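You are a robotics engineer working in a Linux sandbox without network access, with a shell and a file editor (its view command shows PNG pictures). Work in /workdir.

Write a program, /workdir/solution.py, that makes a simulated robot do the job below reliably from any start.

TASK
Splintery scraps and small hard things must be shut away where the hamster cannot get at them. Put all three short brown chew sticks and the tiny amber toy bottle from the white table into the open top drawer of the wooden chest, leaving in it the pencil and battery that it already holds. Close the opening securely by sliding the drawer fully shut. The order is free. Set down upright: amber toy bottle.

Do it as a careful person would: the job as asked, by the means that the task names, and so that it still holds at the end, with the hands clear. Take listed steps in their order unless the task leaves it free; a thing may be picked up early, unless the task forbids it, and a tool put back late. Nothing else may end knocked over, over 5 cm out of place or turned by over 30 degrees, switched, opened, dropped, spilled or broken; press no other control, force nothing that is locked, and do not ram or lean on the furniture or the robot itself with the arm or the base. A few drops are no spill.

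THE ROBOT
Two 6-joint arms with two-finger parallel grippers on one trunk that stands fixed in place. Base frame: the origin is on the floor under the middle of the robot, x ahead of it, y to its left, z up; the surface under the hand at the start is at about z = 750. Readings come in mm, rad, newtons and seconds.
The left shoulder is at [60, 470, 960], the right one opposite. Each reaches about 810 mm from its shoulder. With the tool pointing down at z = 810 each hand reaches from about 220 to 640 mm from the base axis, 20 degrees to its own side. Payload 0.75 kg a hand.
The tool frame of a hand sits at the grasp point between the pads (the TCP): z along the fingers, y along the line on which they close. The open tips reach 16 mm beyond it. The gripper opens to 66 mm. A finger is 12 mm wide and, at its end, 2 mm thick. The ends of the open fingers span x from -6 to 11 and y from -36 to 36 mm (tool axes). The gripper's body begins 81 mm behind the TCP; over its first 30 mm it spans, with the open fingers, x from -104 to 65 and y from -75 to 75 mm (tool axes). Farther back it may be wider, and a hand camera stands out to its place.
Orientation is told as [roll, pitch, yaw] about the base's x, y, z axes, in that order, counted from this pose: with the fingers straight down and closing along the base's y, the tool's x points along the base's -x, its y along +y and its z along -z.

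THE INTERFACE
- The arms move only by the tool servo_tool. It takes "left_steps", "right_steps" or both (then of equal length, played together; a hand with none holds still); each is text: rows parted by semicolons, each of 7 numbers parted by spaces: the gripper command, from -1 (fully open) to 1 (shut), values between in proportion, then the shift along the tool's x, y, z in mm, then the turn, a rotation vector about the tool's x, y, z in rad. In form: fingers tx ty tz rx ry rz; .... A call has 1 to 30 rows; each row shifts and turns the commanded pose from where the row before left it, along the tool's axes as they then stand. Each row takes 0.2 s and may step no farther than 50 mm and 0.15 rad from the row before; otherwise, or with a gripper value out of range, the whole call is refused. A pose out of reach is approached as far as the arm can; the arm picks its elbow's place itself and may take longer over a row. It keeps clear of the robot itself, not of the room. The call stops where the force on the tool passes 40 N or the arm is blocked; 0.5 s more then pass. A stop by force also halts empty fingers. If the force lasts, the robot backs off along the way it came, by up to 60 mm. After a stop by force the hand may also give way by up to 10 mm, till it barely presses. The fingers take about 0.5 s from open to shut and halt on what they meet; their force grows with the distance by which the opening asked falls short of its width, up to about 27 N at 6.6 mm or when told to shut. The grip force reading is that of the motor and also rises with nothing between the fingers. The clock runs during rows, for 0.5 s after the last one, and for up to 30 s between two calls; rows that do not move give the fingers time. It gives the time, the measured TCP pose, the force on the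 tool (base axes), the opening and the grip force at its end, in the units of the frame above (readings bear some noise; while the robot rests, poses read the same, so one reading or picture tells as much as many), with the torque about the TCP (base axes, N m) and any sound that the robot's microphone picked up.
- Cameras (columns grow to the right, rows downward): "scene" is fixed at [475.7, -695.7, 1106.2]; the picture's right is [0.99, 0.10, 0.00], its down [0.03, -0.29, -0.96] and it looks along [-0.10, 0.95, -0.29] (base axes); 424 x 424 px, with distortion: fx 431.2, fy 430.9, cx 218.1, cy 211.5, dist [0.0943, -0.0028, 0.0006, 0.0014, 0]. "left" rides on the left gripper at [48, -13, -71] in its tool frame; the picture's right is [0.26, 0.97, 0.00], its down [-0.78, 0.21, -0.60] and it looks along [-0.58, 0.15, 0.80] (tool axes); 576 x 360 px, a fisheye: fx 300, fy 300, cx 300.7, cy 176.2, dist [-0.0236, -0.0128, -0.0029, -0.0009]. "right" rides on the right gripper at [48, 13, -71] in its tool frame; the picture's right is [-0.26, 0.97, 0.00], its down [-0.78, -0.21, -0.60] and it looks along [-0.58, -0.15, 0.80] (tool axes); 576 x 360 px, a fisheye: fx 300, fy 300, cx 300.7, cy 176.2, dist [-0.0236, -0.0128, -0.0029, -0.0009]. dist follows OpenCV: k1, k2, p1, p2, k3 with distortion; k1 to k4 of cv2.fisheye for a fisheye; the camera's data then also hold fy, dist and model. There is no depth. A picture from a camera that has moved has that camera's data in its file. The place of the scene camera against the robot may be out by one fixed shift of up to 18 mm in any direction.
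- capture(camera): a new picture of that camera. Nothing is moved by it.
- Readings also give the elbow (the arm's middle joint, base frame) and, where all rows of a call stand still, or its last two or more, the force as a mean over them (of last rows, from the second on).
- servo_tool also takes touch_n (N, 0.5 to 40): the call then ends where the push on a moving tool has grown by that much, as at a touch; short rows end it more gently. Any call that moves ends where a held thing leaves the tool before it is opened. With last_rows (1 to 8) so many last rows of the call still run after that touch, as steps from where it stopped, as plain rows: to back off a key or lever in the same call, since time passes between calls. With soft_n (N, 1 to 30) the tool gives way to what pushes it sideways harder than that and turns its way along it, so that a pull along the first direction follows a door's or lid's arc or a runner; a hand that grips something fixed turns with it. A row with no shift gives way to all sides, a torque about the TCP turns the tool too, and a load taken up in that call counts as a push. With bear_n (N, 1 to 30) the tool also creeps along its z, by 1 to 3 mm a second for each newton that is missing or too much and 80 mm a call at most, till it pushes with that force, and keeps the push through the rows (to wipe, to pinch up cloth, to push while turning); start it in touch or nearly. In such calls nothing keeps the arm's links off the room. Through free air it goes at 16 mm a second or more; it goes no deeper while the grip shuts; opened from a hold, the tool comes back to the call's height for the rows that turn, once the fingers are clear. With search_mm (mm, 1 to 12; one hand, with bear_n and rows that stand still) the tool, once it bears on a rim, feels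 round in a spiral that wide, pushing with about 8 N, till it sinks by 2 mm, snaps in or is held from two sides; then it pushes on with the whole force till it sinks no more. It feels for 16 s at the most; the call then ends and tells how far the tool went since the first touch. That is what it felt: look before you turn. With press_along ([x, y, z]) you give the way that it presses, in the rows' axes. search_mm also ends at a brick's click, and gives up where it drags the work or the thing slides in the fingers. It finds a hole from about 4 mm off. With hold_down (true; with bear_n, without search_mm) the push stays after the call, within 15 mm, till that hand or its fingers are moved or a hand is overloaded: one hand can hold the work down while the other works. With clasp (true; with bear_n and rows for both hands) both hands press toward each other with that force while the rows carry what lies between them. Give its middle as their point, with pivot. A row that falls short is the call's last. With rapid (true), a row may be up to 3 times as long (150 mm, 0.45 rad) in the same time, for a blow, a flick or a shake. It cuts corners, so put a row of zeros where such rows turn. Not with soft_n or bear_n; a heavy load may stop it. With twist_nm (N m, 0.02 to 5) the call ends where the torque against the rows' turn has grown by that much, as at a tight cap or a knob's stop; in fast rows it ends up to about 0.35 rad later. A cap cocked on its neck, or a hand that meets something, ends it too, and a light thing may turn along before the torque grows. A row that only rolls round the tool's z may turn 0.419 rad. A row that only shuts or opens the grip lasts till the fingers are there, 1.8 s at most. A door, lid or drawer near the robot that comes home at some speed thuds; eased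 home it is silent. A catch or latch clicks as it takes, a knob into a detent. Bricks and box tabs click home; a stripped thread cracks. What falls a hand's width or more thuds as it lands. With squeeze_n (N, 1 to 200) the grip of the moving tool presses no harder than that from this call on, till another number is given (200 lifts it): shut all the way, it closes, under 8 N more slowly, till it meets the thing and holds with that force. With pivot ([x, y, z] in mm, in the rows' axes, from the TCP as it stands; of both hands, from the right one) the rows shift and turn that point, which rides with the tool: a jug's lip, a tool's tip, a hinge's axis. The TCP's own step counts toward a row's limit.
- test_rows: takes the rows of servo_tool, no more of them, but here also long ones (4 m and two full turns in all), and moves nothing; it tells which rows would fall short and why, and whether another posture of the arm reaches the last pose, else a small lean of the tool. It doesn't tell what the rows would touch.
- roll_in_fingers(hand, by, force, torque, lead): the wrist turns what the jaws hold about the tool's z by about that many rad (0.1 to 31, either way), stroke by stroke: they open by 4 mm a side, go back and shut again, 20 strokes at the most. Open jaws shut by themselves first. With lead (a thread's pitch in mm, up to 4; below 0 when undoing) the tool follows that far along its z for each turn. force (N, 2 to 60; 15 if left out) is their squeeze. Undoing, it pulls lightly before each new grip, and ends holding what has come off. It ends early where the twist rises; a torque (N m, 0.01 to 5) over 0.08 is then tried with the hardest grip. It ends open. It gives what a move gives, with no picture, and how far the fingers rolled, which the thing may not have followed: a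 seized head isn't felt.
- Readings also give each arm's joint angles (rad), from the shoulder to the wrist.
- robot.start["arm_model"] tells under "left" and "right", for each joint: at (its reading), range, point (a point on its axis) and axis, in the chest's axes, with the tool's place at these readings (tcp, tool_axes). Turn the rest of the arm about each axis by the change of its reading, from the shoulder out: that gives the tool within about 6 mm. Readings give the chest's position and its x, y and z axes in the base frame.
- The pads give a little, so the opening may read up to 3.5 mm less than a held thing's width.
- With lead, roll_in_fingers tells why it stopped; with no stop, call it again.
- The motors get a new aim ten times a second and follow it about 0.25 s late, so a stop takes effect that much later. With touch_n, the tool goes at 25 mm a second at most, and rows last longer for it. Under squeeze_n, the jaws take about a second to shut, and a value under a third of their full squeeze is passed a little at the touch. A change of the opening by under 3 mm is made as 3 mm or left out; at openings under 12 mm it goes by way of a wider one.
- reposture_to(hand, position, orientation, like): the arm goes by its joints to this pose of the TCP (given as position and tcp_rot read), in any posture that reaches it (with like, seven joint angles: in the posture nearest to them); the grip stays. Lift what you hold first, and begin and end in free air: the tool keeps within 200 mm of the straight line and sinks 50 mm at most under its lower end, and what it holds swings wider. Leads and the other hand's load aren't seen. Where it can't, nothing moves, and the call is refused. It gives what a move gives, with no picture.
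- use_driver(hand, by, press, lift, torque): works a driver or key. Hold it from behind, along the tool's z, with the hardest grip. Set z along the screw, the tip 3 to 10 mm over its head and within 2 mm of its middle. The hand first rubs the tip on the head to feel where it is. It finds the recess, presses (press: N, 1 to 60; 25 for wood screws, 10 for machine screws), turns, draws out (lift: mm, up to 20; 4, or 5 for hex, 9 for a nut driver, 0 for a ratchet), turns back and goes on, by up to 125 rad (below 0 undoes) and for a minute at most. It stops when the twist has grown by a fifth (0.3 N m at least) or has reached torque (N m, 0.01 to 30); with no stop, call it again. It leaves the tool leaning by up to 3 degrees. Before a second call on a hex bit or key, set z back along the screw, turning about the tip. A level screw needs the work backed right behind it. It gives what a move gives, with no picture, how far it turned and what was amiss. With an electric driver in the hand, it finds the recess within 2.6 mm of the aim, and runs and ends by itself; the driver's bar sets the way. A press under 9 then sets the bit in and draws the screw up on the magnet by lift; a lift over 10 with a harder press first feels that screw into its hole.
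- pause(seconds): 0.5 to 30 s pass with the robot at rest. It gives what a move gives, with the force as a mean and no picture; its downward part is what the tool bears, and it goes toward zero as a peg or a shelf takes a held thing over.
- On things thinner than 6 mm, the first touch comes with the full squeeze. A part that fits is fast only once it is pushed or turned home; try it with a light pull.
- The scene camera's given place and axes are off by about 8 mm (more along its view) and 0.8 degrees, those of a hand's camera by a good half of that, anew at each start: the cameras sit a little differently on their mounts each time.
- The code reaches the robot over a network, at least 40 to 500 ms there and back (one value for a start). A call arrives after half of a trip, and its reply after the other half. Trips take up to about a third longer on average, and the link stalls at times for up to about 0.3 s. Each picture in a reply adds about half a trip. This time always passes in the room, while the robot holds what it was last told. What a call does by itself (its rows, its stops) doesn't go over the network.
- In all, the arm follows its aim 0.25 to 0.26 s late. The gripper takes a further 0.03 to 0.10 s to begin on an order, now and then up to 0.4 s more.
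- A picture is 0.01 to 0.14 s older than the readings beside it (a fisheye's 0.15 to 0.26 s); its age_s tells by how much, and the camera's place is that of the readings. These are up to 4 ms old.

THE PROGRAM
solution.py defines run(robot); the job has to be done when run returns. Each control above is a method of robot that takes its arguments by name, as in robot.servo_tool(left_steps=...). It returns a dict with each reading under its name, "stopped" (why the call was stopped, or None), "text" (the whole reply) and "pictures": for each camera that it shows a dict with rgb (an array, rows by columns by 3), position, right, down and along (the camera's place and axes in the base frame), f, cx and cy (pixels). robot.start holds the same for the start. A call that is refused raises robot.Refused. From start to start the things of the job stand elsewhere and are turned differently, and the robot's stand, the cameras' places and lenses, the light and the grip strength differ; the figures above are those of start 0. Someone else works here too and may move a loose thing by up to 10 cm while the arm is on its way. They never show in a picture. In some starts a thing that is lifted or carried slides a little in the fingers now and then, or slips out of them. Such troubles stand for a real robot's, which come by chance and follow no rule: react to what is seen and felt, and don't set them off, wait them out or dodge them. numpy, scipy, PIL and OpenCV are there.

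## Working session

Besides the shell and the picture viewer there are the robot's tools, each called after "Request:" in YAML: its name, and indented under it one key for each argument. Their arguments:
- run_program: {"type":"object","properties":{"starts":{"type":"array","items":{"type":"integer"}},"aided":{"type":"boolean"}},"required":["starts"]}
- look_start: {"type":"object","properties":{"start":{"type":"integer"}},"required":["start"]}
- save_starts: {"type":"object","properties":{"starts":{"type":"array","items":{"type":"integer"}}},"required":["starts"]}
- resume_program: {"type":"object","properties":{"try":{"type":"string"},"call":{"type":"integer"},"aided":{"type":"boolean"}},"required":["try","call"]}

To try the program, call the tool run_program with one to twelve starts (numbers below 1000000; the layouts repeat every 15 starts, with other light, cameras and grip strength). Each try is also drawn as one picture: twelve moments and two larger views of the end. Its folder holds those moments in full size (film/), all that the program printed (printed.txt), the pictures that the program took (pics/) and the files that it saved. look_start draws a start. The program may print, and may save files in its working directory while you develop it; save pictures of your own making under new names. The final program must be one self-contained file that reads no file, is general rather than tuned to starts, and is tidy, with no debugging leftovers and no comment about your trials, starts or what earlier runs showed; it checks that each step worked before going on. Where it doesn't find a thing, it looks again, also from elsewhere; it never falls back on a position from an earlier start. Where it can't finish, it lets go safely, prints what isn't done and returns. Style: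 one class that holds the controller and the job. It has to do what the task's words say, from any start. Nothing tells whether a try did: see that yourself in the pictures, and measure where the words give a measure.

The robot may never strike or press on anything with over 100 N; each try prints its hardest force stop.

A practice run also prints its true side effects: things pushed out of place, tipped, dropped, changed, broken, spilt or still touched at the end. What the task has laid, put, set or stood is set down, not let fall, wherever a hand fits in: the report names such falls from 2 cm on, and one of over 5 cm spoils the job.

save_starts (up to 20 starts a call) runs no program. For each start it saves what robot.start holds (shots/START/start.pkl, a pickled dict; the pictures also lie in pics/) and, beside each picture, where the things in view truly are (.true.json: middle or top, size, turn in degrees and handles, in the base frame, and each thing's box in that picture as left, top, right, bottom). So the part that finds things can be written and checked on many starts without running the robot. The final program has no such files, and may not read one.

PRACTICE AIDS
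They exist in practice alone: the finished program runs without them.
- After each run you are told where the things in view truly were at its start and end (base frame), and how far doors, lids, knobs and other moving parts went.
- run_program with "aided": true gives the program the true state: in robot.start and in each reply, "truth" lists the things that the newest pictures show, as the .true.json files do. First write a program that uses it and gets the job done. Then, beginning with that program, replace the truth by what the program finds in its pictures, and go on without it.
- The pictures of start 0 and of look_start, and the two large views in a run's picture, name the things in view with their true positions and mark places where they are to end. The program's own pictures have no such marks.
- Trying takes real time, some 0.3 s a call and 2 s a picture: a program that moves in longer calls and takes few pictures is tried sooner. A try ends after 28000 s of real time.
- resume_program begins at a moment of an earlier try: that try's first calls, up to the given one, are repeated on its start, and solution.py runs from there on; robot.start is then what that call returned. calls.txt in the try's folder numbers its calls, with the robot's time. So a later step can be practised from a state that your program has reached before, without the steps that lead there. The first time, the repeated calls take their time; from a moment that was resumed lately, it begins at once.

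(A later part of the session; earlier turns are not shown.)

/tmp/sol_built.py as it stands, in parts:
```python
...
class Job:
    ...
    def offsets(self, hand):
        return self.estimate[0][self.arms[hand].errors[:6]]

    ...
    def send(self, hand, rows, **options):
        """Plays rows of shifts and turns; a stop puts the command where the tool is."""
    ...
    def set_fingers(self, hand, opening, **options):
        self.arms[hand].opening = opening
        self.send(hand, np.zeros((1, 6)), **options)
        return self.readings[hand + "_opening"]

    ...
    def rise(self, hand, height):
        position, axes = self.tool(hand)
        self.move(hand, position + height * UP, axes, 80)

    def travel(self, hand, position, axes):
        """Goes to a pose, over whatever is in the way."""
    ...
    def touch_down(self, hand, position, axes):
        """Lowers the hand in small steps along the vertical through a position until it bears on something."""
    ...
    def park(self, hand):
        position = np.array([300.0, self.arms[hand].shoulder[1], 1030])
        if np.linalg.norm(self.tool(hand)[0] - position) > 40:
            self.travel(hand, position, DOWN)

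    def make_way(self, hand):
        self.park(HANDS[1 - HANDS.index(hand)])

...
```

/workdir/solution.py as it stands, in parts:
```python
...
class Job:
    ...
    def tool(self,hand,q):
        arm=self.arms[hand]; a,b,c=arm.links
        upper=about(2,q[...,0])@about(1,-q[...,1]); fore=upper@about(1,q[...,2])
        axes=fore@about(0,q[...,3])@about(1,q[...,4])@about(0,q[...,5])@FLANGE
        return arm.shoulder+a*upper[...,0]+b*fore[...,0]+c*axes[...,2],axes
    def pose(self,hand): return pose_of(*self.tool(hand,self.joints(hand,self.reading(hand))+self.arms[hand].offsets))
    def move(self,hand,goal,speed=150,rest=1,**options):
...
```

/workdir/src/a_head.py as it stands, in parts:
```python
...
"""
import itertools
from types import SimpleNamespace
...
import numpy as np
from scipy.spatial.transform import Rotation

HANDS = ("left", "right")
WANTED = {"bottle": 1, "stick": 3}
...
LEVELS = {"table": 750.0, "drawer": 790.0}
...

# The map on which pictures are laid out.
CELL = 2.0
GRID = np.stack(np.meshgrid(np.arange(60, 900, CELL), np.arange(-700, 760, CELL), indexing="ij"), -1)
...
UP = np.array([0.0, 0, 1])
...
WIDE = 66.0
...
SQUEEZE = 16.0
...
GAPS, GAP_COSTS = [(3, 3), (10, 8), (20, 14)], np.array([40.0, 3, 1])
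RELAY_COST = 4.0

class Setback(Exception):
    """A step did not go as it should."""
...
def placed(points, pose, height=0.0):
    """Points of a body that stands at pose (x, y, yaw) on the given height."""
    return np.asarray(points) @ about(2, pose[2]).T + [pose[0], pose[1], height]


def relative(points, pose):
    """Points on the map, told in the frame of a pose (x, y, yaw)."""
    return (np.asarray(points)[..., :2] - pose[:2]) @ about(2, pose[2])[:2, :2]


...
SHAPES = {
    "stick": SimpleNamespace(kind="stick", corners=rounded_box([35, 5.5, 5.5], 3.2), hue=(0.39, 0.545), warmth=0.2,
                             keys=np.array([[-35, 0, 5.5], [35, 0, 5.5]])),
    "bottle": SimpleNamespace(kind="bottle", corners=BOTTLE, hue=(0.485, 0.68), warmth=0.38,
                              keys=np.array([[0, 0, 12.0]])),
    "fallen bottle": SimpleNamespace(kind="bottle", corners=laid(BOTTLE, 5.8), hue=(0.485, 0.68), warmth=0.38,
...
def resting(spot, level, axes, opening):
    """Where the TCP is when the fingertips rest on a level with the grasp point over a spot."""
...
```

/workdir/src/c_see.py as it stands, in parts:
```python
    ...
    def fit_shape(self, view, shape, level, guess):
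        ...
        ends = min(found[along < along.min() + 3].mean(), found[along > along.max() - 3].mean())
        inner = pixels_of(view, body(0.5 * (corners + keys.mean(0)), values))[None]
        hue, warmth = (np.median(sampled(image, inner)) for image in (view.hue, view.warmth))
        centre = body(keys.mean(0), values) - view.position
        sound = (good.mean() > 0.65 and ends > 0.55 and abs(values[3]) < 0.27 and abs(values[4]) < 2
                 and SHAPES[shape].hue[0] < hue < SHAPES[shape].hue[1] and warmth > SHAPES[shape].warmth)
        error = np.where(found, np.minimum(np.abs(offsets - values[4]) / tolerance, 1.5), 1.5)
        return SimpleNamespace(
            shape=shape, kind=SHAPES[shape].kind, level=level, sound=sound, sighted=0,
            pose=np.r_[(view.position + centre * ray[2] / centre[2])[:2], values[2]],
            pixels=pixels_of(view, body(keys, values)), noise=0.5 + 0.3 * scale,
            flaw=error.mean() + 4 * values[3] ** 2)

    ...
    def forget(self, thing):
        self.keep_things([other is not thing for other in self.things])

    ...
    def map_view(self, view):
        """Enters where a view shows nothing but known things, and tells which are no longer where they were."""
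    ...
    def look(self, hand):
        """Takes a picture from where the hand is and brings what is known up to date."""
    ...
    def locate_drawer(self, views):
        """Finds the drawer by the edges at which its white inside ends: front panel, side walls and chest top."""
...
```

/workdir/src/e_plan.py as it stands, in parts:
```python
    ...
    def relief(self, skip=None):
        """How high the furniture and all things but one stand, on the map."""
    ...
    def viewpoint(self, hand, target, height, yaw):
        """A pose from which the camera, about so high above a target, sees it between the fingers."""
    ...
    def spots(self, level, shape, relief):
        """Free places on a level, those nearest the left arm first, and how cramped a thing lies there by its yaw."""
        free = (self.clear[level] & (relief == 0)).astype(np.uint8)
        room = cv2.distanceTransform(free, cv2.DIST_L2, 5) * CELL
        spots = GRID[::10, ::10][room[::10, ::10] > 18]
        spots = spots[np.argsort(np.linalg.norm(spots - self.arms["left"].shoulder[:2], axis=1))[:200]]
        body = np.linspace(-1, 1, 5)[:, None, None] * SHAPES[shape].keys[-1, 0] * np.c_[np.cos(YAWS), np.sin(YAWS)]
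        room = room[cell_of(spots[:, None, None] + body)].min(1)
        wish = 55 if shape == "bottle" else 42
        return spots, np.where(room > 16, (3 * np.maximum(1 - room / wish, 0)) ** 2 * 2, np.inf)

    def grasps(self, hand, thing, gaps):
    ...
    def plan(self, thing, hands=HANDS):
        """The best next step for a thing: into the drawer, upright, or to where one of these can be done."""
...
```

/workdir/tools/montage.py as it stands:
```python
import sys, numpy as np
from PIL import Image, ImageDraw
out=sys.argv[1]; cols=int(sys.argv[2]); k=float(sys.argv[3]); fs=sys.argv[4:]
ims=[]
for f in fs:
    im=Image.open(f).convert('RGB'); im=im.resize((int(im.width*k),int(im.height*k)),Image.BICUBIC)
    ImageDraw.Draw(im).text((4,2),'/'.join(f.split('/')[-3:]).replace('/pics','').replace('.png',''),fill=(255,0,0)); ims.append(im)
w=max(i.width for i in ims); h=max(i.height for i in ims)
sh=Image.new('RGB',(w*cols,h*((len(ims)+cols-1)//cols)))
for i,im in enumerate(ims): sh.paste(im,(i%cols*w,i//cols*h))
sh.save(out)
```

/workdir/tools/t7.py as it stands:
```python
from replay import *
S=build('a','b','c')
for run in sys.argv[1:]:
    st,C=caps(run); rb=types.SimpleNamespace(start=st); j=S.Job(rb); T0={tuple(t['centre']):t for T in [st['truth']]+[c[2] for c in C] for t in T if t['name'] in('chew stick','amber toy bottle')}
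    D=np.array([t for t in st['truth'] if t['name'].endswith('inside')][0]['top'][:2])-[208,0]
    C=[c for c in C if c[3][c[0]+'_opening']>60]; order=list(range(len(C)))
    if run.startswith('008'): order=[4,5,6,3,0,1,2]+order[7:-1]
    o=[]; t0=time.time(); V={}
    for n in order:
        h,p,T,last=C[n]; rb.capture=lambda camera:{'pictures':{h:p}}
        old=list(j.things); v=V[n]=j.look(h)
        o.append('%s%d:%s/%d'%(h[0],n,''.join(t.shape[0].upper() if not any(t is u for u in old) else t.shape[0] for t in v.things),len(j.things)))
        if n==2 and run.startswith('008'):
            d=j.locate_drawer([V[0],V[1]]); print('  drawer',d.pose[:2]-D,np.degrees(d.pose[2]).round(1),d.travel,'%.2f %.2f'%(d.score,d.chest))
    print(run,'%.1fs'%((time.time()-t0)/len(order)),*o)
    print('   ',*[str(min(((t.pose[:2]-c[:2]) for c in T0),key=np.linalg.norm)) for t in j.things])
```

```bash
cd /workdir; python3 - <<'E'
s=open('src/e_plan.py').read()
s=s.replace('''        wish = 55 if shape == "bottle" else 42
        return spots, np.where(room > 16, (3 * np.maximum(1 - room / wish, 0)) ** 2 * 2, np.inf)
''','''        cramp = np.where(room > 16, 12 * np.maximum(1 - room / (45 if shape == "bottle" else 33), 0) ** 2, np.inf)
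        depth = relative(spots, self.drawer.pose)[:, :1] * (level == "drawer")
        return spots, cramp + (depth / 130) ** 2
''')
s=s.replace('''and how cramped a thing lies there by its yaw."""''','''and what speaks against each, by a thing's yaw."""''')
open('src/e_plan.py','w').write(s)
s=open('src/a_head.py').read()
s=s.replace('''
# The map on which''','''# Where to look for things, in the drawer's frame.
SEARCH = {"table": [(60, -390), (-60, -350), (200, -380), (40, -520), (-80, -500), (200, -560)],
          "drawer": [(125, 55), (125, -55), (220, 0)]}

# The map on which''')
s=s.replace("RELAY_COST = 4.0","RELAY_COST = 3.0")
open('src/a_head.py','w').write(s)
E
cat > src/f_job.py <<'E'

    # Finding things.

    def look_at(self, hand, target, height, yaw):
        self.make_way(hand)
        self.travel(hand, *self.viewpoint(hand, target, height, yaw))
        self.arms[hand].opening = WIDE
        self.send(hand, np.zeros((3, 6)))
        return self.look(hand)

    def look_round(self, hand, spot, level, sights):
        """Looks at a spot from each (height, turn from the shoulder's line) that the hand can get to."""
        x, y = spot - self.arms[hand].shoulder[:2]
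        views = []
        for height, turn in sights:
            with suppress(Setback):
                views.append(self.look_at(hand, np.r_[spot, LEVELS[level]], height, np.arctan2(y, x) + turn))
        return views

    def by_drawer(self, x, y, z=0.0):
        return placed([x, y, z], self.drawer.pose)

    def find_drawer(self):
        """Looks for the open drawer with the left hand; returns the views that show where it is."""
        start = self.tool("left")[0]
        for aside in (0, -150, 150, -300):
            self.drawer = None
            with suppress(Setback):
                target = np.array([start[0] + 50, start[1] + aside, LEVELS["drawer"]])
                self.drawer = self.locate_drawer([self.look_at("left", target, 340, 0.0)])
                views = [self.look_at("left", self.by_drawer(85, y, LEVELS["drawer"]), 325, self.drawer.pose[2] + turn)
                         for y, turn in ((20, 0.15), (-20, -0.35))]
                self.drawer = self.locate_drawer(views)
                if self.drawer.score > 0.2:
                    return views
        self.drawer = None
        raise Setback("the open drawer was not found")

    def search(self, level, at_least, turn=0.0):
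        """Looks over a level, from more and more places until all wanted things are known."""
        views = []
        for x, y in SEARCH[level]:
            if len(views) >= at_least and not self.missing(self.things):
                break
            views += self.look_round("left" if level == "drawer" else "right", self.by_drawer(x, y)[:2], level,
                                     [(250, turn)])
        return views

    def survey(self):
        """Finds the drawer and the things. Seeing the same things from several sides shows each arm's errors."""
        drawer_views = self.find_drawer()
        views = drawer_views + self.search("drawer", 2) + self.search("table", 2)
        for hand in HANDS[::-1]:
            spots = sorted((thing.pose[:2] for thing in self.things),
                           key=lambda spot: np.linalg.norm(spot - self.arms[hand].shoulder[:2]))
            if spots:
                views += self.look_round(hand, np.mean(spots[:3], 0), "table", [(250, -0.7), (210, 0), (250, 0.7)])
        self.drawer = self.locate_drawer(drawer_views)
        for clear in self.clear.values():
            clear[:] = False
        for view in views:
            self.map_view(view)

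    def knows(self, thing):
        return any(other is thing for other in self.things)

    def inspect(self, hand, thing, yaw):
        """Looks at a thing from close by; tells whether it is there."""
        for height, turn in ((160, 0), (190, 0.5), (220, -0.5)):
            view = self.look_at(hand, np.r_[thing.pose[:2], LEVELS[thing.level]], height, yaw + turn)
            if not self.knows(thing):
                return False
            if any(other is thing for other in view.things):
                return True
        if thing.sighted < 3:
            self.forget(thing)
        return self.knows(thing)

    @staticmethod
    def missing(things):
        return [kind for kind, count in WANTED.items() if sum(thing.kind == kind for thing in things) < count]

    def stowed(self):
        return [thing for thing in self.things if thing.level == "drawer" and thing.shape in WANTED]

    # Moving things.

    def holds(self, hand):
        return self.arms[hand].opening == 0 and 5 < self.readings[hand + "_opening"] < 22

    def lower(self, hand, position, axes, slowly):
        """Comes down on a position, the last so many mm by feel; tells how far above it the hand rests."""
        self.travel(hand, position + 60 * UP, axes)
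        self.move(hand, position + (slowly + 8) * UP, axes, 70)
        self.move(hand, position + slowly * UP, axes, 40)
        return self.touch_down(hand, position, axes)

    def take(self, thing, step):
        hand, axes = step.hand, step.axes
        self.set_fingers(hand, step.opening)
        if self.lower(hand, resting(thing.pose[:2], thing.level, axes, step.opening), axes, 8) > 9:
            raise Setback(f"the fingers came down on something beside the {thing.shape}")
        if abs(axes[2, 1]) > 0.05:
            # The lower finger of a rolled hand rises as it closes.
            self.set_fingers(hand, 20)
            self.touch_down(hand, resting(thing.pose[:2], thing.level, axes, 20), axes)
        self.set_fingers(hand, 0, squeeze_n=SQUEEZE)
        if not self.holds(hand):
            raise Setback(f"the fingers missed the {thing.shape}")
        self.forget(thing)

    def put(self, step):
        """Sets the held thing down and returns it as it is now expected to lie."""
        hand = step.hand
        self.lower(hand, resting(step.pose[:2], step.level, step.put_axes, 11), step.put_axes, 18)
        if not self.holds(hand):
            raise Setback(f"the {step.shape} slipped out of the fingers")
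        self.set_fingers(hand, 36)
        thing = SimpleNamespace(shape=step.shape, kind=SHAPES[step.shape].kind, level=step.level, pose=step.pose, sighted=1)
        self.things.append(thing)
        self.estimate = (np.r_[self.estimate[0], step.pose], block_diag(self.estimate[1], np.diag([10, 10, 0.3]) ** 2))
        self.rise(hand, 60)
        return thing

    def transfer(self, thing):
        """Brings a thing one step on, and looks at how it then lies."""
        step = self.plan(thing)
        hand = step.hand
        try:
            if not self.inspect(hand, thing, step.yaw):
                return
            step = self.plan(thing, [hand])
            self.take(thing, step)
            self.rise(hand, 60)
            thing = self.put(step)
        except Setback:
            self.let_go(hand)
            self.look_round(hand, self.tool(hand)[0][:2], thing.level, [(240, 0)])
            raise
        ahead = -step.put_axes[:, 0]
        self.inspect(hand, thing, np.arctan2(ahead[1], ahead[0]))

    def let_go(self, hand):
        """Frees a hand after a setback; what it still holds is set down on the nearest free place."""
        if self.holds(hand):
            with suppress(Setback):
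                self.rise(hand, 20)
                position, axes = self.tool(hand)
                places = [(np.linalg.norm(spot - position[:2]) + 20 * cramp.max(), spot, level) for level in LEVELS
                          for spot, cramp in zip(*self.spots(level, "stick", self.relief()))]
                if places:
                    _, spot, level = min(places, key=lambda place: place[0])
                    self.lower(hand, resting(spot, level, axes, 11), axes, 18)
        self.set_fingers(hand, max(self.arms[hand].opening, 36))
        self.rise(hand, 60)

    def stow(self):
        """Works until all wanted things lie in the drawer, the bottle first and upright."""
        searches = setbacks = 0
        for _ in range(30):
            kinds = self.missing(self.stowed())
            if not kinds or searches > 3 or setbacks > 8:
                return
            waiting = [thing for thing in self.things if thing.kind in kinds
                       and not (thing.level == "drawer" and thing.shape in WANTED)]
            if not waiting:
                turn = (0.3, -0.4, 0.8, -0.8)[searches]
                self.search("table", 0, turn)
                self.search("drawer", 0, turn)
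                searches += 1
                continue
            thing = min(waiting, key=lambda thing: (
                thing.setbacks // 2, thing.sighted < 2 and thing.setbacks == 0 and False, thing.kind != "bottle",
                np.linalg.norm(thing.pose[:2] - self.arms["left"].shoulder[:2])))
            try:
                self.transfer(thing)
            except Setback as setback:
                print("Setback:", setback)
                thing.setbacks += 1
                setbacks += 1
E
sed -i 's/sound=sound, sighted=0,/sound=sound, sighted=0, setbacks=0,/' src/c_see.py
sed -i 's/pose=step.pose, sighted=1)/pose=step.pose,\n                                sighted=1, setbacks=0)/; s/thing.sighted < 2 and thing.setbacks == 0 and False, //' src/f_job.py
sed -i 's/^import itertools$/import itertools\nfrom contextlib import suppress/; s/^from scipy.spatial.transform import Rotation/from scipy.linalg import block_diag\nfrom scipy.spatial.transform import Rotation/' src/a_head.py
cat > src/y_run.py <<'E'

    def run(self):
        self.survey()
        self.stow()
        for hand in HANDS:
            self.park(hand)


def run(robot):
    Job(robot).run()
E
cat > src/z_dev.py <<'E'


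# ---- dev only ----
import pickle, traceback, time
np.set_printoptions(precision=1, suppress=True, linewidth=220)
LOG = []
def say(*a):
    with open('say.txt', 'a') as f: print(*a, file=f)
class Proxy:
    def __init__(self, robot):
        self.r = robot; self.start = robot.start; self.Refused = robot.Refused; self.n = 0; self.truth = {}
        self.note(robot.start); LOG.append(('start', robot.start, None))
    def note(self, r):
        self.last_truth = r.get('truth') or []
    def __getattr__(self, name):
        def call(**k):
            r = getattr(self.r, name)(**k); self.n += 1; self.note(r)
            LOG.append((name, {a: b for a, b in r.items() if a != 'text' or r.get('stopped')}, k))
            extra = [(a, b) for a, b in r.items() if ('short' in a or 'sound' in a)]
            if extra or r.get('stopped'): say('   !!', self.n, r.get('stopped'), extra)
            return r
        return call
def wrap(name, after):
    f = getattr(Job, name)
    def g(self, *a, **k):
        r = f(self, *a, **k); after(self, r, *a, **k); return r
    setattr(Job, name, g)
def terr(j, t):
    c = [np.array(u['centre'][:2]) for u in j.robot.last_truth if u['name'].endswith(t.kind)]
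    return min((t.pose[:2] - x for x in c), key=np.linalg.norm) if c else t.pose[:2]
def T(j): return '#%d t%.0f' % (j.robot.n, j.readings['time'])
wrap('look', lambda j, v, h: say(T(j), 'look', h, v.position.round(), *['%s%s%d%s' % (t.shape[0], t.level[0], t.sighted, terr(j, t)) for t in v.things], '/', len(j.things)))
wrap('locate_drawer', lambda j, d, v: say('drawer', d.pose[:2], np.degrees(d.pose[2]).round(1), d.travel, '%.2f %.2f' % (d.score, d.chest)))
wrap('plan', lambda j, p, t, hands=None: say('plan', t.shape, t.level, t.pose[:2], '%s>%s pitch %d skew %d roll %d cost %.1f' % (p.hand, p.level, p.pitch, np.degrees((p.yaw - t.pose[2] + np.pi / 2) % np.pi - np.pi / 2), np.degrees(np.arcsin(p.axes[2, 1])), p.cost), p.pose[:2], np.degrees(p.pose[2]).round()))
wrap('move', lambda j, r, h, p, a, s: say('   .', T(j), h[0], p.round(), 'err', j.tool(h)[0] - p, np.degrees(Rotation.from_matrix(j.tool(h)[1] @ a.T).as_rotvec()), 'F', j.readings[h + '_ft_force']))
wrap('touch_down', lambda j, r, h, p, a: say(T(j), 'touch', h, 'err', j.tool(h)[0] - p, 'F', j.readings[h + '_ft_force']))
wrap('set_fingers', lambda j, r, h, o, **k: say(T(j), 'fingers', h, round(o), r, j.readings[h + '_grip_force']) if o < 25 else 0)
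wrap('survey', lambda j, r: say('errors', *[np.degrees(j.offsets(h)) for h in HANDS], [a.tips_seen for a in j.arms.values()]))
_init = Setback.__init__
def _sb(self, m): say('SETBACK', m); _init(self, m)
Setback.__init__ = _sb
def run(robot):
    job = Job(Proxy(robot))
    try: job.run()
    except Exception: say(traceback.format_exc()); print(traceback.format_exc()[-600:])
    say(T(job), 'end', *['%s%s%s' % (t.shape[0], t.level[0], t.pose[:2]) for t in job.things])
    pickle.dump(LOG, open('log.pkl', 'wb'))
E
cat > tools/mk.sh <<'E'
#!/bin/bash
# mk.sh [final]
cd /workdir
if [ "$1" = final ]; then cat src/[a-y]_*.py > solution.py; else cat src/*.py > solution.py; fi
python3 -m py_compile solution.py && wc -l solution.py; rm -rf __pycache__
E
chmod +x tools/mk.sh; tools/mk.sh; cd tools; python3 t8.py 0 1 2 5 7 8 9; python3 t7.py 008_start{0,9} 2>&1 | grep -v '^   [^ ]'
```

```text
1048 solution.py
0 1.4s B: r>t p0 c4(-95,-296) l>d p5 c1(125,-56) | S: r>t p0 c5(-75,-296) l>d p-10 c2(105,24) | S: r>t p25 c7(-95,-316) l>d p5 s0 r5 c3(105,84) | S: l>d p35 s-30 r10 c12(245,64)
1 1.4s B: r>t p0 c5(-105,-296) l>d p25 c2(115,-96) | S: l>d p35 s-7 r-9 c7(95,-16) | S: r>t p-5 c7(-85,-316) l>d p25 c4(95,44) | S: r>t p-10 s0 r-5 c9(-85,-316) l>d p25 c5(235,64)
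2 1.5s B: l>d p30 c4(95,-76) | S: l>d p30 s7 r5 c4(95,4) | S: l>d p40 c6(135,-36) | S: r>t p35 s37 r14 c17(-45,-296) l>d p-5 c2(95,64)
5 1.3s B: r>d p5 c1(115,-56) | S: r>d p20 c4(115,24) | S: r>d p10 c7(175,-96) | S: r>d p40 c8(235,44)
7 1.5s B: l>d p5 c1(115,24) | S: r>t p20 s7 r0 c5(-85,-316) l>d p5 c1(115,-56) | S: r>t p30 s29 r9 c13(-65,-296) l>d p-5 c3(95,84) | S: r>t p10 c7(-105,-336) l>d p15 c4(235,64)
8 1.4s B: r>d p5 c4(105,-106) | S: r>d p25 c7(125,-46) | S: r>t p-5 c14(-35,-306) l>d p35 s14 r-9 c8(85,14) | S: r>t p15 s14 r5 c18(-35,-326) l>d p45 s-7 r5 c10(225,14)
9 1.6s B: l>d p5 c1(125,-46) | S: l>d p-5 c1(105,34) | S: l>d p10 c4(225,74) | S: l>d p15 c4(105,94)
  drawer [9. 0.] 0.0 336.0 0.47 0.25
008_start0 0.9s r4:SSS/3 r5:sBF/5 r6:ssb/5 l3:sss/5 l0:sb/5 l1:/5 l2:/5 r7:sbf/5 r8:sb/5 r9:b/5 r10:ssb/5 r11:s/5 r12:s/5 r13:/5 r14:/5 r15:s/5
    [ 5.5 -1.7] [ 5.9 -0.7] [ 5.5 -1.5] [ 6.2 -1.6] [  83.4 -204.8]
  drawer [21. -4.] 1.0 351.0 0.32 0.22
008_start9 0.9s r4:SSB/3 r5:ssb/3 r6:ssb/3 l3:ssbF/4 l0:s/4 l1:/4 l2:/4 l7:ssb/4 l8:ssb/4 l9:sb/4 l10:Sss/5 l11:s/5 l12:s/5 l13:ssF/6 l14:s/6 l15:s/6
    [ 0.8 -4.4] [ 2.5 -5.5] [ 0.1 -4.5] [ 215.8 -166.2] [ 0.6 -2.1] [ 115.9 -165.1]
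```

Request:
run_program:
  starts: [0,2]
  aided: true

```text
start 0: the program ran to its end; ended at 592 s after 342 calls; force stops 1, the hardest at 40 N; side effects: none; picture: runs/012_start0/film.png
truly, at the start (base frame, mm): chew stick middle [430.0, -114.0, 755.0], turned 6.0 degrees; top right craft chest drawer inside top [623.0, 256.0, 790.0], turned -90.0 degrees; chew stick middle [577.0, -101.0, 755.0], turned 4.0 degrees; chew stick middle [567.0, -25.0, 755.0], turned 152.0 degrees; amber toy bottle middle [483.0, -168.0, 766.0], turned -9.0 degrees; top right craft chest drawer middle [569.0, 256.0, 805.0], slid to 340.0 (shut 0.0, open 343.0); pencil middle [594.0, 259.0, 794.0], turned -73.0 degrees; aa battery middle [695.0, 244.0, 797.0], turned -70.0 degrees; feed bowl middle [610.0, -260.0, 767.0], turned -90.0 degrees; teaspoon middle [630.0, -170.0, 757.0], turned 5.0 degrees; bamboo feeding tongs middle [621.0, -340.0, 754.0], turned -90.0 degrees; tongs arm middle [622.0, -329.0, 754.0], turned to -0.0 degrees (shut 0.0, open 8.0)
truly, at the end (base frame, mm): chew stick middle [519.0, 296.0, 796.0], turned 151.0 degrees; top right craft chest drawer inside top [623.0, 256.0, 790.0], turned -90.0 degrees; chew stick middle [495.0, 180.0, 796.0], turned 136.0 degrees; chew stick middle [555.0, 177.0, 796.0], turned -45.0 degrees; amber toy bottle middle [518.0, 236.0, 807.0], turned 130.0 degrees; top right craft chest drawer middle [569.0, 256.0, 805.0], slid to 340.0 (shut 0.0, open 343.0); carrot cube middle [577.0, -482.0, 767.0], turned 73.0 degrees; apple piece middle [573.0, -403.0, 767.0], turned 72.0 degrees; food pellet middle [575.0, -530.0, 768.0], turned -87.0 degrees; apple piece middle [608.0,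 -462.0, 767.0], turned -84.0 degrees; broccoli floret middle [608.0, -539.0, 768.0], turned -59.0 degrees; food pellet middle [616.0, -507.0, 768.0], turned -34.0 degrees; wooden board middle [615.0, -470.0, 756.0], turned -88.0 degrees; pumpkin seed middle [623.0, -410.0, 763.0], turned -7.0 degrees; pencil middle [594.0, 259.0, 794.0], turned -73.0 degrees; bamboo feeding tongs middle [621.0, -340.0, 754.0], turned -90.0 degrees
truly, parts that move: top right craft chest drawer slides from 0 (shut) to 343 (open) mm: 340 at the start, 340 to 340 on the way, 340 at the end; tongs arm turns from 0 (shut) to 8 (open) degrees: -0 at the start, -0 to -0 on the way, -0 at the end; kitchen scale tare button slides from 0 (shut) to 2 (open) mm: -0 at the start, -0 to -0 on the way, -0 at the end; second right craft chest drawer slides from 0 (shut) to 343 (open) mm: 0 at the start, 0 to 0 on the way, 0 at the end
Setback: the left arm stopped: stopped in row 2 (left hand): the force on the tool passed its limit at 40 N (the readings are from after the stop); the commanded pose is now the measured one

start 2: the program ran to its end; ended at 494 s after 310 calls; force stops 0; side effects: none; picture: runs/012_start2/film.png
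truly, at the start (base frame, mm): chew stick middle [334.0, -120.0, 755.0], turned -123.0 degrees; top right craft chest drawer inside top [573.0, 256.0, 790.0], turned -90.0 degrees; chew stick middle [507.0, -82.0, 755.0], turned 130.0 degrees; chew stick middle [624.0, -64.0, 755.0], turned 129.0 degrees; amber toy bottle middle [378.0, -111.0, 766.0], turned -147.0 degrees; top right craft chest drawer middle [519.0, 256.0, 805.0], slid to 340.0 (shut 0.0, open 343.0); pencil middle [544.0, 259.0, 794.0], turned -73.0 degrees; aa battery middle [645.0, 244.0, 797.0], turned -70.0 degrees; feed bowl middle [560.0, -260.0, 767.0], turned -90.0 degrees; teaspoon middle [580.0, -170.0, 757.0], turned 5.0 degrees
truly, at the end (base frame, mm): chew stick middle [466.0, 239.0, 796.0], turned -105.0 degrees; top right craft chest drawer inside top [574.0, 256.0, 790.0], turned -90.0 degrees; chew stick middle [522.0, 180.0, 796.0], turned 119.0 degrees; top right craft chest drawer middle [520.0, 256.0, 805.0], slid to 339.0 (shut 0.0, open 343.0); pumpkin seed middle [520.0, -438.0, 763.0], turned -54.0 degrees; carrot cube middle [527.0, -482.0, 767.0], turned 73.0 degrees; food pellet middle [525.0, -530.0, 768.0], turned -87.0 degrees; apple piece middle [523.0, -403.0, 767.0], turned 72.0 degrees; apple piece middle [558.0, -462.0, 767.0], turned -84.0 degrees; food pellet middle [566.0, -507.0, 768.0], turned -34.0 degrees; broccoli floret middle [558.0, -539.0, 768.0], turned -59.0 degrees; wooden board middle [565.0, -470.0, 756.0], turned -88.0 degrees; pencil middle [545.0, 259.0, 794.0], turned -73.0 degrees; bamboo feeding tongs middle [571.0, -340.0, 754.0], turned -90.0 degrees; carrot mini sushi middle [535.0, -654.0, 765.0], turned -56.0 degrees; food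 pellet middle [604.0, -477.0, 768.0], turned 71.0 degrees
truly, parts that move: top right craft chest drawer slides from 0 (shut) to 343 (open) mm: 340 at the start, 339 to 340 on the way, 339 at the end; tongs arm turns from 0 (shut) to 8 (open) degrees: -0 at the start, -0 to -0 on the way, -0 at the end; kitchen scale tare button slides from 0 (shut) to 2 (open) mm: -0 at the start, -0 to -0 on the way, -0 at the end; second right craft chest drawer slides from 0 (shut) to 343 (open) mm: 0 at the start, 0 to 0 on the way, 0 at the end; third right craft chest drawer slides from 0 (shut) to 343 (open) mm: 0 at the start, 0 to 0 on the way, 0 at the end
Setback: there is nothing under the hand
```

```bash
cd /workdir; wc -l src/*; grep -v '^   \.' runs/012_start0/say.txt | cut -c1-190
```

```text
  213 src/a_head.py
   69 src/b_arm.py
  302 src/c_see.py
   90 src/d_move.py
  136 src/e_plan.py
  181 src/f_job.py
   10 src/y_run.py
   47 src/z_dev.py
 1048 total
#4 t6 look left [ 338.  194. 1140.] st1[-15.  -38.4] st1[-12.7 -30.4] st1[-12.1 -36.9] bt1[-14.2 -44.8] / 4
drawer [390. 234.] -0.5 341.0 0.50 0.33
#7 t12 look left [ 342.  187. 1119.] st2[ -4.  -21.3] st2[ -4.2 -25.9] bt2[ -6.8 -29.3] / 4
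#10 t17 look left [ 323.  218. 1121.] st2[ -9.2 -27.1] / 4
drawer [396. 240.] -1.0 253.0 0.57 0.25
#13 t23 look left [ 403.  299. 1049.] st3[ -9.5 -19.7] / 4
#16 t28 look left [ 404.  211. 1048.] st4[ -8.9 -16.1] / 4
#20 t37 look right [ 342. -189. 1000.] st5[ 2.  -4.3] st3[ 2.8 -5.1] st3[ 3.6 -3.5] bt3[ 1.8 -5.7] ft1[  76.1 -210.6] / 5
#23 t42 look right [ 237. -170.  996.] st6[ 4.9 -2.2] st4[ 6.1 -1. ] / 5
#26 t48 look right [ 396. -169. 1000.] bt4[ 4.6 -2.9] / 5
#29 t53 look right [ 404. -240.  958.] st4[ 6.2 -1.5] bt5[ 4.8 -2.6] / 5
#32 t58 look right [ 424. -308.  995.] st5[ 6.4 -1.2] bt6[ 5.3 -2.3] / 5
#36 t68 look left [422.  97. 993.] st5[ 5.9 -0.8] st6[ 5.9 -2.1] bt7[ 4.8 -3. ] / 5
#40 t74 look left [341.  33. 963.] st7[ 4.5 -2.3] st7[ 5.5 -2.1] bt8[ 4.6 -2.9] / 5
#43 t79 look left [ 323.   -1. 1015.] st8[ 4.5 -1.8] st6[ 5.2 -0.8] st8[ 5.8 -1.7] bt9[ 4.9 -2.5] / 5
drawer [400. 256.] 0.0 259.0 0.58 0.28
errors [-0.3 -0.1 -0.3  1.7 -0.4 -1.7] [ 1.2  0.1  0.  -3.7 -1.5 -1.1] [True, False]
plan bottle table [ 487.9 -170.5] right>table pitch 0 skew 30 roll 0 cost 4.2 [320. -40.] 75.0
#47 t95 look right [ 416. -186.  905.] st9[ 4.7 -1.4] st9[ 6.1 -1.3] bt10[ 5.4 -2. ] / 5
plan bottle table [ 488.4 -170. ] right>table pitch 0 skew 30 roll 0 cost 4.2 [320. -40.] 75.0
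#55 t108 touch right err [0.4 1.7 1.5] F [6.2, 4.7, 12.1]
#56 t110 fingers right 0 11.5 16.2
#70 t129 touch right err [1.  0.8 2.8] F [0.1, -1.7, 15.0]
#76 t136 look right [ 279. -101.  912.] st10[ 4.7 -1.5] bt2[ 4.8 -1.3] / 5
plan bottle table [320.8 -40.3] left>drawer pitch 0 skew 70 roll 0 cost 1.3 [520. 240.] 135.0
#81 t150 look left [246. -18. 915.] st11[ 4.9 -0.5] bt3[4.2 0.1] / 5
plan bottle table [320.2 -38.9] left>drawer pitch 0 skew -40 roll 0 cost 1.4 [520. 240.] 315.0
#88 t165 touch left err [ 0.2 -2.   3.2] F [8.1, -17.5, 14.1]
#89 t167 fingers left 0 11.5 14.8
#104 t189 touch left err [ 1.8 -1.1  0.8] F [13.8, -5.7, 14.3]
#110 t197 look left [461. 263. 962.] bd2[3.5 3.3] / 5
plan stick table [ 434.9 -114.4] right>table pitch 0 skew 0 roll 0 cost 5.4 [340. -60.] 120.0
#114 t208 look right [359. -91. 902.] st12[ 4.5 -0.7] st10[ 5.8 -0.4] / 5
plan stick table [ 434.5 -114.7] right>table pitch 0 skew 0 roll 0 cost 5.4 [340. -60.] 120.0
#122 t221 touch right err [ 1.1 -0.2  3. ] F [-0.6, -4.5, 13.3]
#123 t223 fingers right 0 10.3 14.8
#135 t241 touch right err [-0.2 -0.5  3.5] F [-7.7, -9.5, 5.4]
#141 t248 look right [ 352. -130.  910.] st2[3.7 0. ] / 5
plan stick table [338.7 -60. ] left>drawer pitch 10 skew 0 roll 0 cost 2.1 [520. 300.] 150.0
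#146 t262 look left [270.   6. 917.] st3[3.5 0. ] / 5
plan stick table [338.5 -60. ] left>drawer pitch 10 skew 0 roll 0 cost 2.1 [520. 300.] 150.0
#153 t274 touch left err [0.2 0.7 2.8] F [6.2, -7.4, 15.3]
#154 t276 fingers left 0 10.1 15.0
#168 t296 touch left err [ 3.6 -1.5  0.4] F [13.7, -3.9, 12.5]
#174 t304 look left [457. 307. 963.] sd2[2.4 4. ] / 5
plan stick table [572.2 -24.6] right>table pitch -25 skew 15 roll -15 cost 17.6 [360. -80.] 105.0
#178 t317 look right [577. -90. 900.] st7[4.2 0.6] / 5
plan stick table [571.2 -24.4] right>table pitch 30 skew 22 roll 9 cost 12.2 [360. -60.] -60.0
#187 t335 touch right err [ 1.4 -0.6  2.9] F [-15.5, -15.5, 4.4]
#188 t337 fingers right 20 19.8 0.0
#190 t340 touch right err [ 2.1 -1.2  3.1] F [-18.3, -21.1, 10.8]
#191 t342 fingers right 0 10.1 16.1
#206 t364 touch right err [0.8 1.6 2.3] F [6.9, 6.0, 12.6]
#212 t372 look right [ 373. -130.  911.] st2[4.4 0.2] / 5
plan stick table [361.4 -59.8] left>drawer pitch 20 skew 0 roll 0 cost 3.0 [560. 180.] 315.0
#217 t386 look left [291.   7. 915.] st3[4.2 0.5] / 5
plan stick table [361.2 -59.5] left>drawer pitch 20 skew 0 roll 0 cost 3.0 [560. 180.] 315.0
#225 t400 touch left err [ 2.9 -2.1  3.5] F [9.9, -16.2, 8.6]
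#226 t402 fingers left 0 10.1 14.6
#240 t422 touch left err [ 0.5 -1.4  1.5] F [0.1, -0.2, 7.2]
#245 t428 look left [476. 228. 959.] sd2[3.9 3.6] bd3[4.3 2.9] / 5
plan stick table [ 582.1 -101.5] right>table pitch 25 skew 7 roll 0 cost 11.0 [340. -60.] 60.0
#249 t440 look right [ 475. -106.  902.] st11[ 4.9 -0.5] / 5
plan stick table [ 581.9 -101.5] right>table pitch 25 skew 0 roll 0 cost 10.0 [340. -60.] 60.0
#257 t454 touch right err [0.  0.4 2.2] F [6.6, 8.5, 12.8]
#258 t456 fingers right 0 10.1 14.9
#270 t473 touch right err [0. 1. 3.] F [0.4, 1.9, 12.4]
#276 t481 look right [ 285. -105.  913.] st2[ 4.3 -0.5] / 5
plan stick table [339.3 -59.5] left>drawer pitch 5 skew 0 roll 5 cost 5.6 [500. 180.] 135.0
#281 t495 look left [334.  31. 915.] st3[ 4.3 -0.1] / 5
plan stick table [339.3 -59.1] left>drawer pitch 5 skew 0 roll 5 cost 5.6 [500. 180.] 135.0
#289 t509 touch left err [ 0.7 -0.3  3.2] F [-7.2, 12.8, 14.0]
#290 t511 fingers left 20 21.9 5.4
   !! 292 stopped in row 2 (left hand): the force on the tool passed its limit at 40 N (the readings are from after the stop); the commanded pose is now the measured one []
SETBACK the left arm stopped: stopped in row 2 (left hand): the force on the tool passed its limit at 40 N (the readings are from after the stop); the commanded pose is now the measured one
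#298 t522 look left [253.  20. 999.] st4[ 4.1 -0.1] / 5
plan stick table [339.1 -59.1] left>drawer pitch 5 skew 0 roll 5 cost 5.6 [500. 180.] 135.0
#301 t529 look left [334.  30. 923.] st5[4.2 0. ] / 5
plan stick table [339.2 -59. ] left>drawer pitch 5 skew 0 roll 5 cost 5.6 [500. 180.] 135.0
#309 t542 touch left err [ 0.5 -0.6  3.3] F [0.6, 0.0, 8.5]
#310 t544 fingers left 20 20.9 2.9
#312 t546 touch left err [-0.1 -2.   3.2] F [0.7, -6.6, 16.1]
#313 t548 fingers left 0 10.3 14.8
#328 t569 touch left err [0.5 0.2 1.2] F [1.0, 0.7, 13.6]
#335 t578 look left [462. 194. 956.] sd3[2.6 3.6] sd3[3.8 3.7] / 5
#340 t585 look left [426. 170. 991.] sd2[4.1 3.2] sd4[4.  3.7] bd4[3.  2.6] / 5
#342 t592 end ft[ 563.2 -372.6] bd[521.  238.6] sd[521.6 299.8] sd[559.  180.7] sd[499.1 183.2]
```

View /workdir/runs/012_start0/film.png

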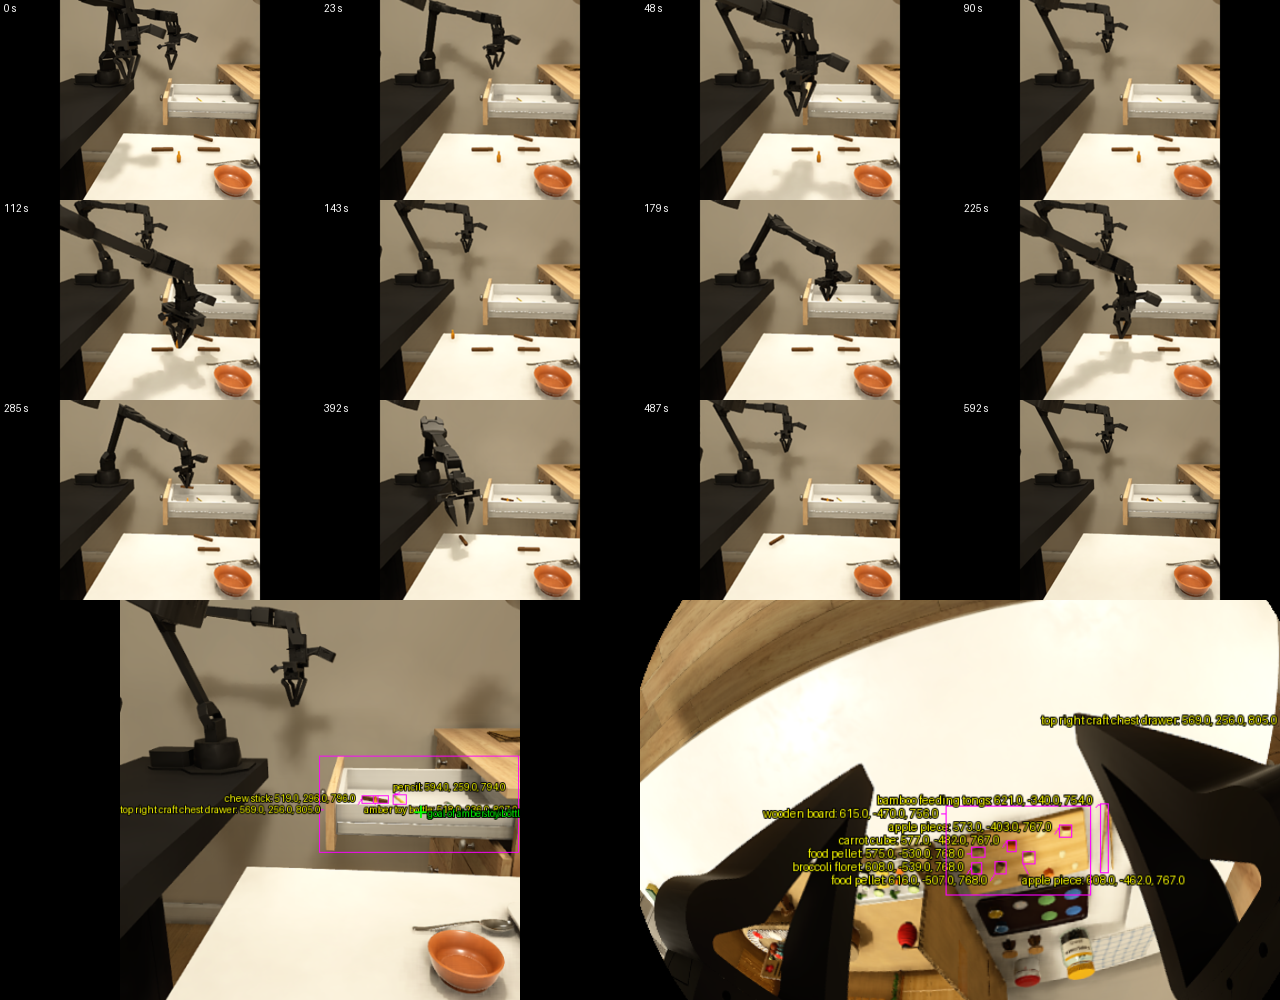

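```bash
cd /workdir; grep -v '^   \.' runs/012_start2/say.txt | cut -c1-170 | grep -v look; grep -B16 -A3 SETBACK runs/012_start2/say.txt | cut -c1-150;  grep -B14 -A1 SETBACK runs/012_start0/say.txt | cut -c1-150
```

```text
drawer [358. 244.] 0.5 215.0 0.29 0.01
drawer [356. 246.] 1.0 251.0 0.46 0.19
drawer [346. 254.] 1.0 269.0 0.49 0.25
errors [ 0.8  0.3  0.  -1.   1.5  1.5] [ 0.7  0.   0.  -1.6 -0.5 -0.8] [True, True]
plan bottle table [ 379.2 -112.4] left>drawer pitch 30 skew -30 roll 0 cost 4.2 [460. 160.] 75.0
plan bottle table [ 378.9 -111.9] left>drawer pitch 30 skew -30 roll 0 cost 4.2 [460. 160.] 75.0
#52 t94 touch left err [-0.3 -1.3  3.3] F [7.8, -23.2, 6.9]
#53 t96 fingers left 0 11.6 14.0
#67 t115 touch left err [ 1.5 -0.4  2.8] F [-0.5, 0.2, 12.2]
plan stick table [ 334.9 -121.4] left>drawer pitch 25 skew 7 roll 5 cost 3.8 [460. 240.] 75.0
plan stick table [ 334.6 -121.3] left>drawer pitch 25 skew 7 roll 5 cost 3.8 [460. 240.] 75.0
#85 t145 touch left err [ 0.7 -1.7  2.5] F [17.7, -29.2, 3.6]
#86 t146 fingers left 20 19.4 1.2
#88 t149 touch left err [ 1.8 -2.6  2.5] F [4.4, -9.9, -0.3]
#89 t150 fingers left 0 10.3 14.3
#103 t169 touch left err [ 1.9 -0.9  5. ] F [8.0, -1.7, 12.9]
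plan stick table [508.1 -81.9] left>drawer pitch 40 skew 0 roll 0 cost 10.3 [520. 180.] 120.0
plan stick table [508.1 -81.8] left>drawer pitch 40 skew 0 roll 0 cost 7.2 [520. 180.] 120.0
#123 t200 touch left err [ 0.6 -0.5  3.5] F [-5.7, 7.9, 5.9]
#124 t202 fingers left 0 10.3 15.7
#138 t220 touch left err [1.  0.3 3.4] F [-10.6, 4.5, 7.7]
plan stick table [625.9 -63. ] right>table pitch 35 skew 37 roll 14 cost 70.3 [280. 120.] -150.0
plan stick table [625.2 -63. ] right>table pitch 30 skew 44 roll 14 cost 27.7 [280. 120.] -150.0
#154 t250 touch right err [0.7 0.5 2.5] F [-25.9, -19.2, 5.5]
#155 t251 fingers right 20 19.9 0.2
#158 t254 touch right err [0.5 2.5 2.1] F [-19.6, -16.0, 7.6]
#159 t255 fingers right 0 10.3 14.4
SETBACK there is nothing under the hand
SETBACK the right hand did not get where it was sent
#310 t494 end sd[462.8 240.6] sd[519.4 181.4] ft[ 508.9 -385.5] bd[461.1 158.7]
   . #165 t266 r [279. 119. 786.] err [0.1 1.  0.5] [ 0.1 -0.1  0. ] F [-3.9, -17.3, 4.6]
   . #166 t267 r [279. 119. 784.] err [-0.4  1.2  0.1] [0.1 0.1 0.1] F [1.0, 4.3, 4.6]
   . #167 t268 r [279. 119. 782.] err [-1.1 -1.3 -1.2] [-0.2  0.2  0. ] F [0.3, 7.9, 3.6]
   . #168 t270 r [279. 119. 778.] err [0.4 1.2 2.7] [ 0.5 -0.3 -0.1] F [-4.5, -18.2, 4.9]
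   . #169 t271 r [279. 119. 778.] err [-0.9 -0.5  0.1] [-0.4  0.   0.3] F [-5.0, -20.9, 4.7]
   . #170 t272 r [279. 119. 776.] err [-0.7 -0.7 -1.2] [-0.1 -0.  -0.3] F [1.5, 7.8, 2.6]
   . #171 t273 r [279. 119. 772.] err [0.7 0.4 1.5] [-0.  -0.2  0.5] F [-5.1, -21.0, 5.5]
   . #172 t274 r [279. 119. 771.] err [ 1.8 -0.  -0.2] [ 0.   0.2 -0.6] F [-4.2, -16.9, 3.7]
   . #173 t276 r [279. 119. 769.] err [-0.4  0.6  0.4] [ 0.2  0.  -0.2] F [1.6, 6.3, 4.2]
   . #174 t277 r [279. 119. 766.] err [-1.1  0.8  0.9] [ 0.1 -0.1  0.6] F [1.0, 5.6, 4.0]
   . #175 t278 r [279. 119. 765.] err [-1.  -1.  -0.7] [-0.2  0.2 -0.3] F [-5.2, -24.2, 5.3]
   . #176 t279 r [279. 119. 762.] err [-0.7  1.3 -0.1] [0.1 0.1 0. ] F [-6.7, -23.3, 6.2]
   . #177 t280 r [279. 119. 759.] err [-0.9  0.6 -0.7] [ 0.  -0.1  0.5] F [1.5, 6.1, 4.2]
   . #178 t281 r [279. 119. 756.] err [-0.7 -1.4 -0.4] [-0.4 -0.  -0.1] F [-5.6, -22.5, 4.3]
   . #179 t282 r [279. 119. 753.] err [1.1 0.1 0.7] [ 0.1  0.  -0.3] F [-6.2, -21.7, 6.5]
   . #180 t283 r [279. 119. 751.] err [ 0.9 -0.  -0.8] [ 0.  -0.1  0.7] F [0.4, 5.6, 2.9]
SETBACK there is nothing under the hand
   . #181 t284 r [280. 119. 770.] err [ -0.9  -4.6 -10.6] [-1.   0.4 -0.7] F [6.4, 23.4, -9.9]
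   . #182 t287 r [279. 115. 970.] err [-0.   1.3  1.5] [0.2 0.  0.3] F [2.2, 6.0, -6.9]
   . #183 t289 r [459. 340. 970.] err [ -92.9 -218.2  -42.4] [ 1.1 -0.4  0.4] F [-12.9, -28.6, -3.7]
   . #184 t291 r [459. 340. 868.] err [ -82.6 -203.    25.7] [ 4.1 -2.7 -0.3] F [-13.0, -24.4, 19.8]
SETBACK the right hand did not get where it was sent
   . #186 t294 r [371. 142. 955.] err [ -3.3 -23.5 -60. ] [-5.8  3.5 -1. ] F [13.0, 31.7, -0.4]
   . #187 t295 r [368. 119. 925.] err [-1.2 -6.1 -3.8] [-0.2 -0.  -0.1] F [7.3, 17.6, -3.9]
   . #188 t297 r [304.  44. 929.] err [-0.1  1.4  2. ] [ 0.3 -0.1 -0.3] F [11.1, 24.6, 0.2]
   . #279 t494 l [332. -30. 842.] err [-0.1 -1.9  1.2] [-0.3 -0.3 -0.1] F [1.9, -5.3, 6.6]
#281 t495 look left [334.  31. 915.] st3[ 4.3 -0.1] / 5
plan stick table [339.3 -59.1] left>drawer pitch 5 skew 0 roll 5 cost 5.6 [500. 180.] 135.0
   . #283 t501 l [337. -61. 828.] err [0.6 1.2 3.9] [ 0.1 -0.5 -0.6] F [-15.4, 25.9, 0.5]
   . #284 t502 l [337. -61. 784.] err [ 0.6 -3.9 -0.1] [-0.6  0.3  0.5] F [2.8, -5.5, 5.2]
   . #285 t504 l [337. -61. 776.] err [-0.   2.5 -5.1] [ 0.3 -0.1 -0.1] F [1.3, -4.5, 3.7]
   . #286 t505 l [337. -61. 769.] err [ 0.9 -0.5  3.7] [-0.3 -0.2 -0.2] F [-5.5, 10.4, 3.6]
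   . #287 t506 l [337. -61. 770.] err [ 0.3 -0.   1.6] [0.3 0.3 0.4] F [-16.0, 26.5, 3.0]
   . #288 t507 l [337. -61. 769.] err [ 0.5 -0.3  2.6] [-0.1 -0.  -0.4] F [11.2, -19.8, 2.7]
   . #289 t509 l [337. -61. 769.] err [ 0.7 -0.3  2.4] [-0.2 -0.1  0.5] F [-7.2, 12.8, 14.0]
#289 t509 touch left err [ 0.7 -0.3  3.2] F [-7.2, 12.8, 14.0]
#290 t511 fingers left 20 21.9 5.4
   . #291 t512 l [337. -61. 768.] err [-1.1 -0.7  2.9] [-0.1 -0.1 -0.6] F [-3.1, 3.6, 19.9]
   !! 292 stopped in row 2 (left hand): the force on the tool passed its limit at 40 N (the readings are from after the stop); the commanded pose is n
SETBACK the left arm stopped: stopped in row 2 (left hand): the force on the tool passed its limit at 40 N (the readings are from after the stop); the
   . #294 t517 l [340. -64. 832.] err [ -2.7   3.2 -11.7] [1.4 1.  0.1] F [-1.1, 2.7, -9.4]
```

```bash
cd /workdir; python3 tools/montage.py view/m1.png 2 1 $(ls runs/012_start0/pics/*left.png | sed -n 2,5p)
```

```text
(no output)
```

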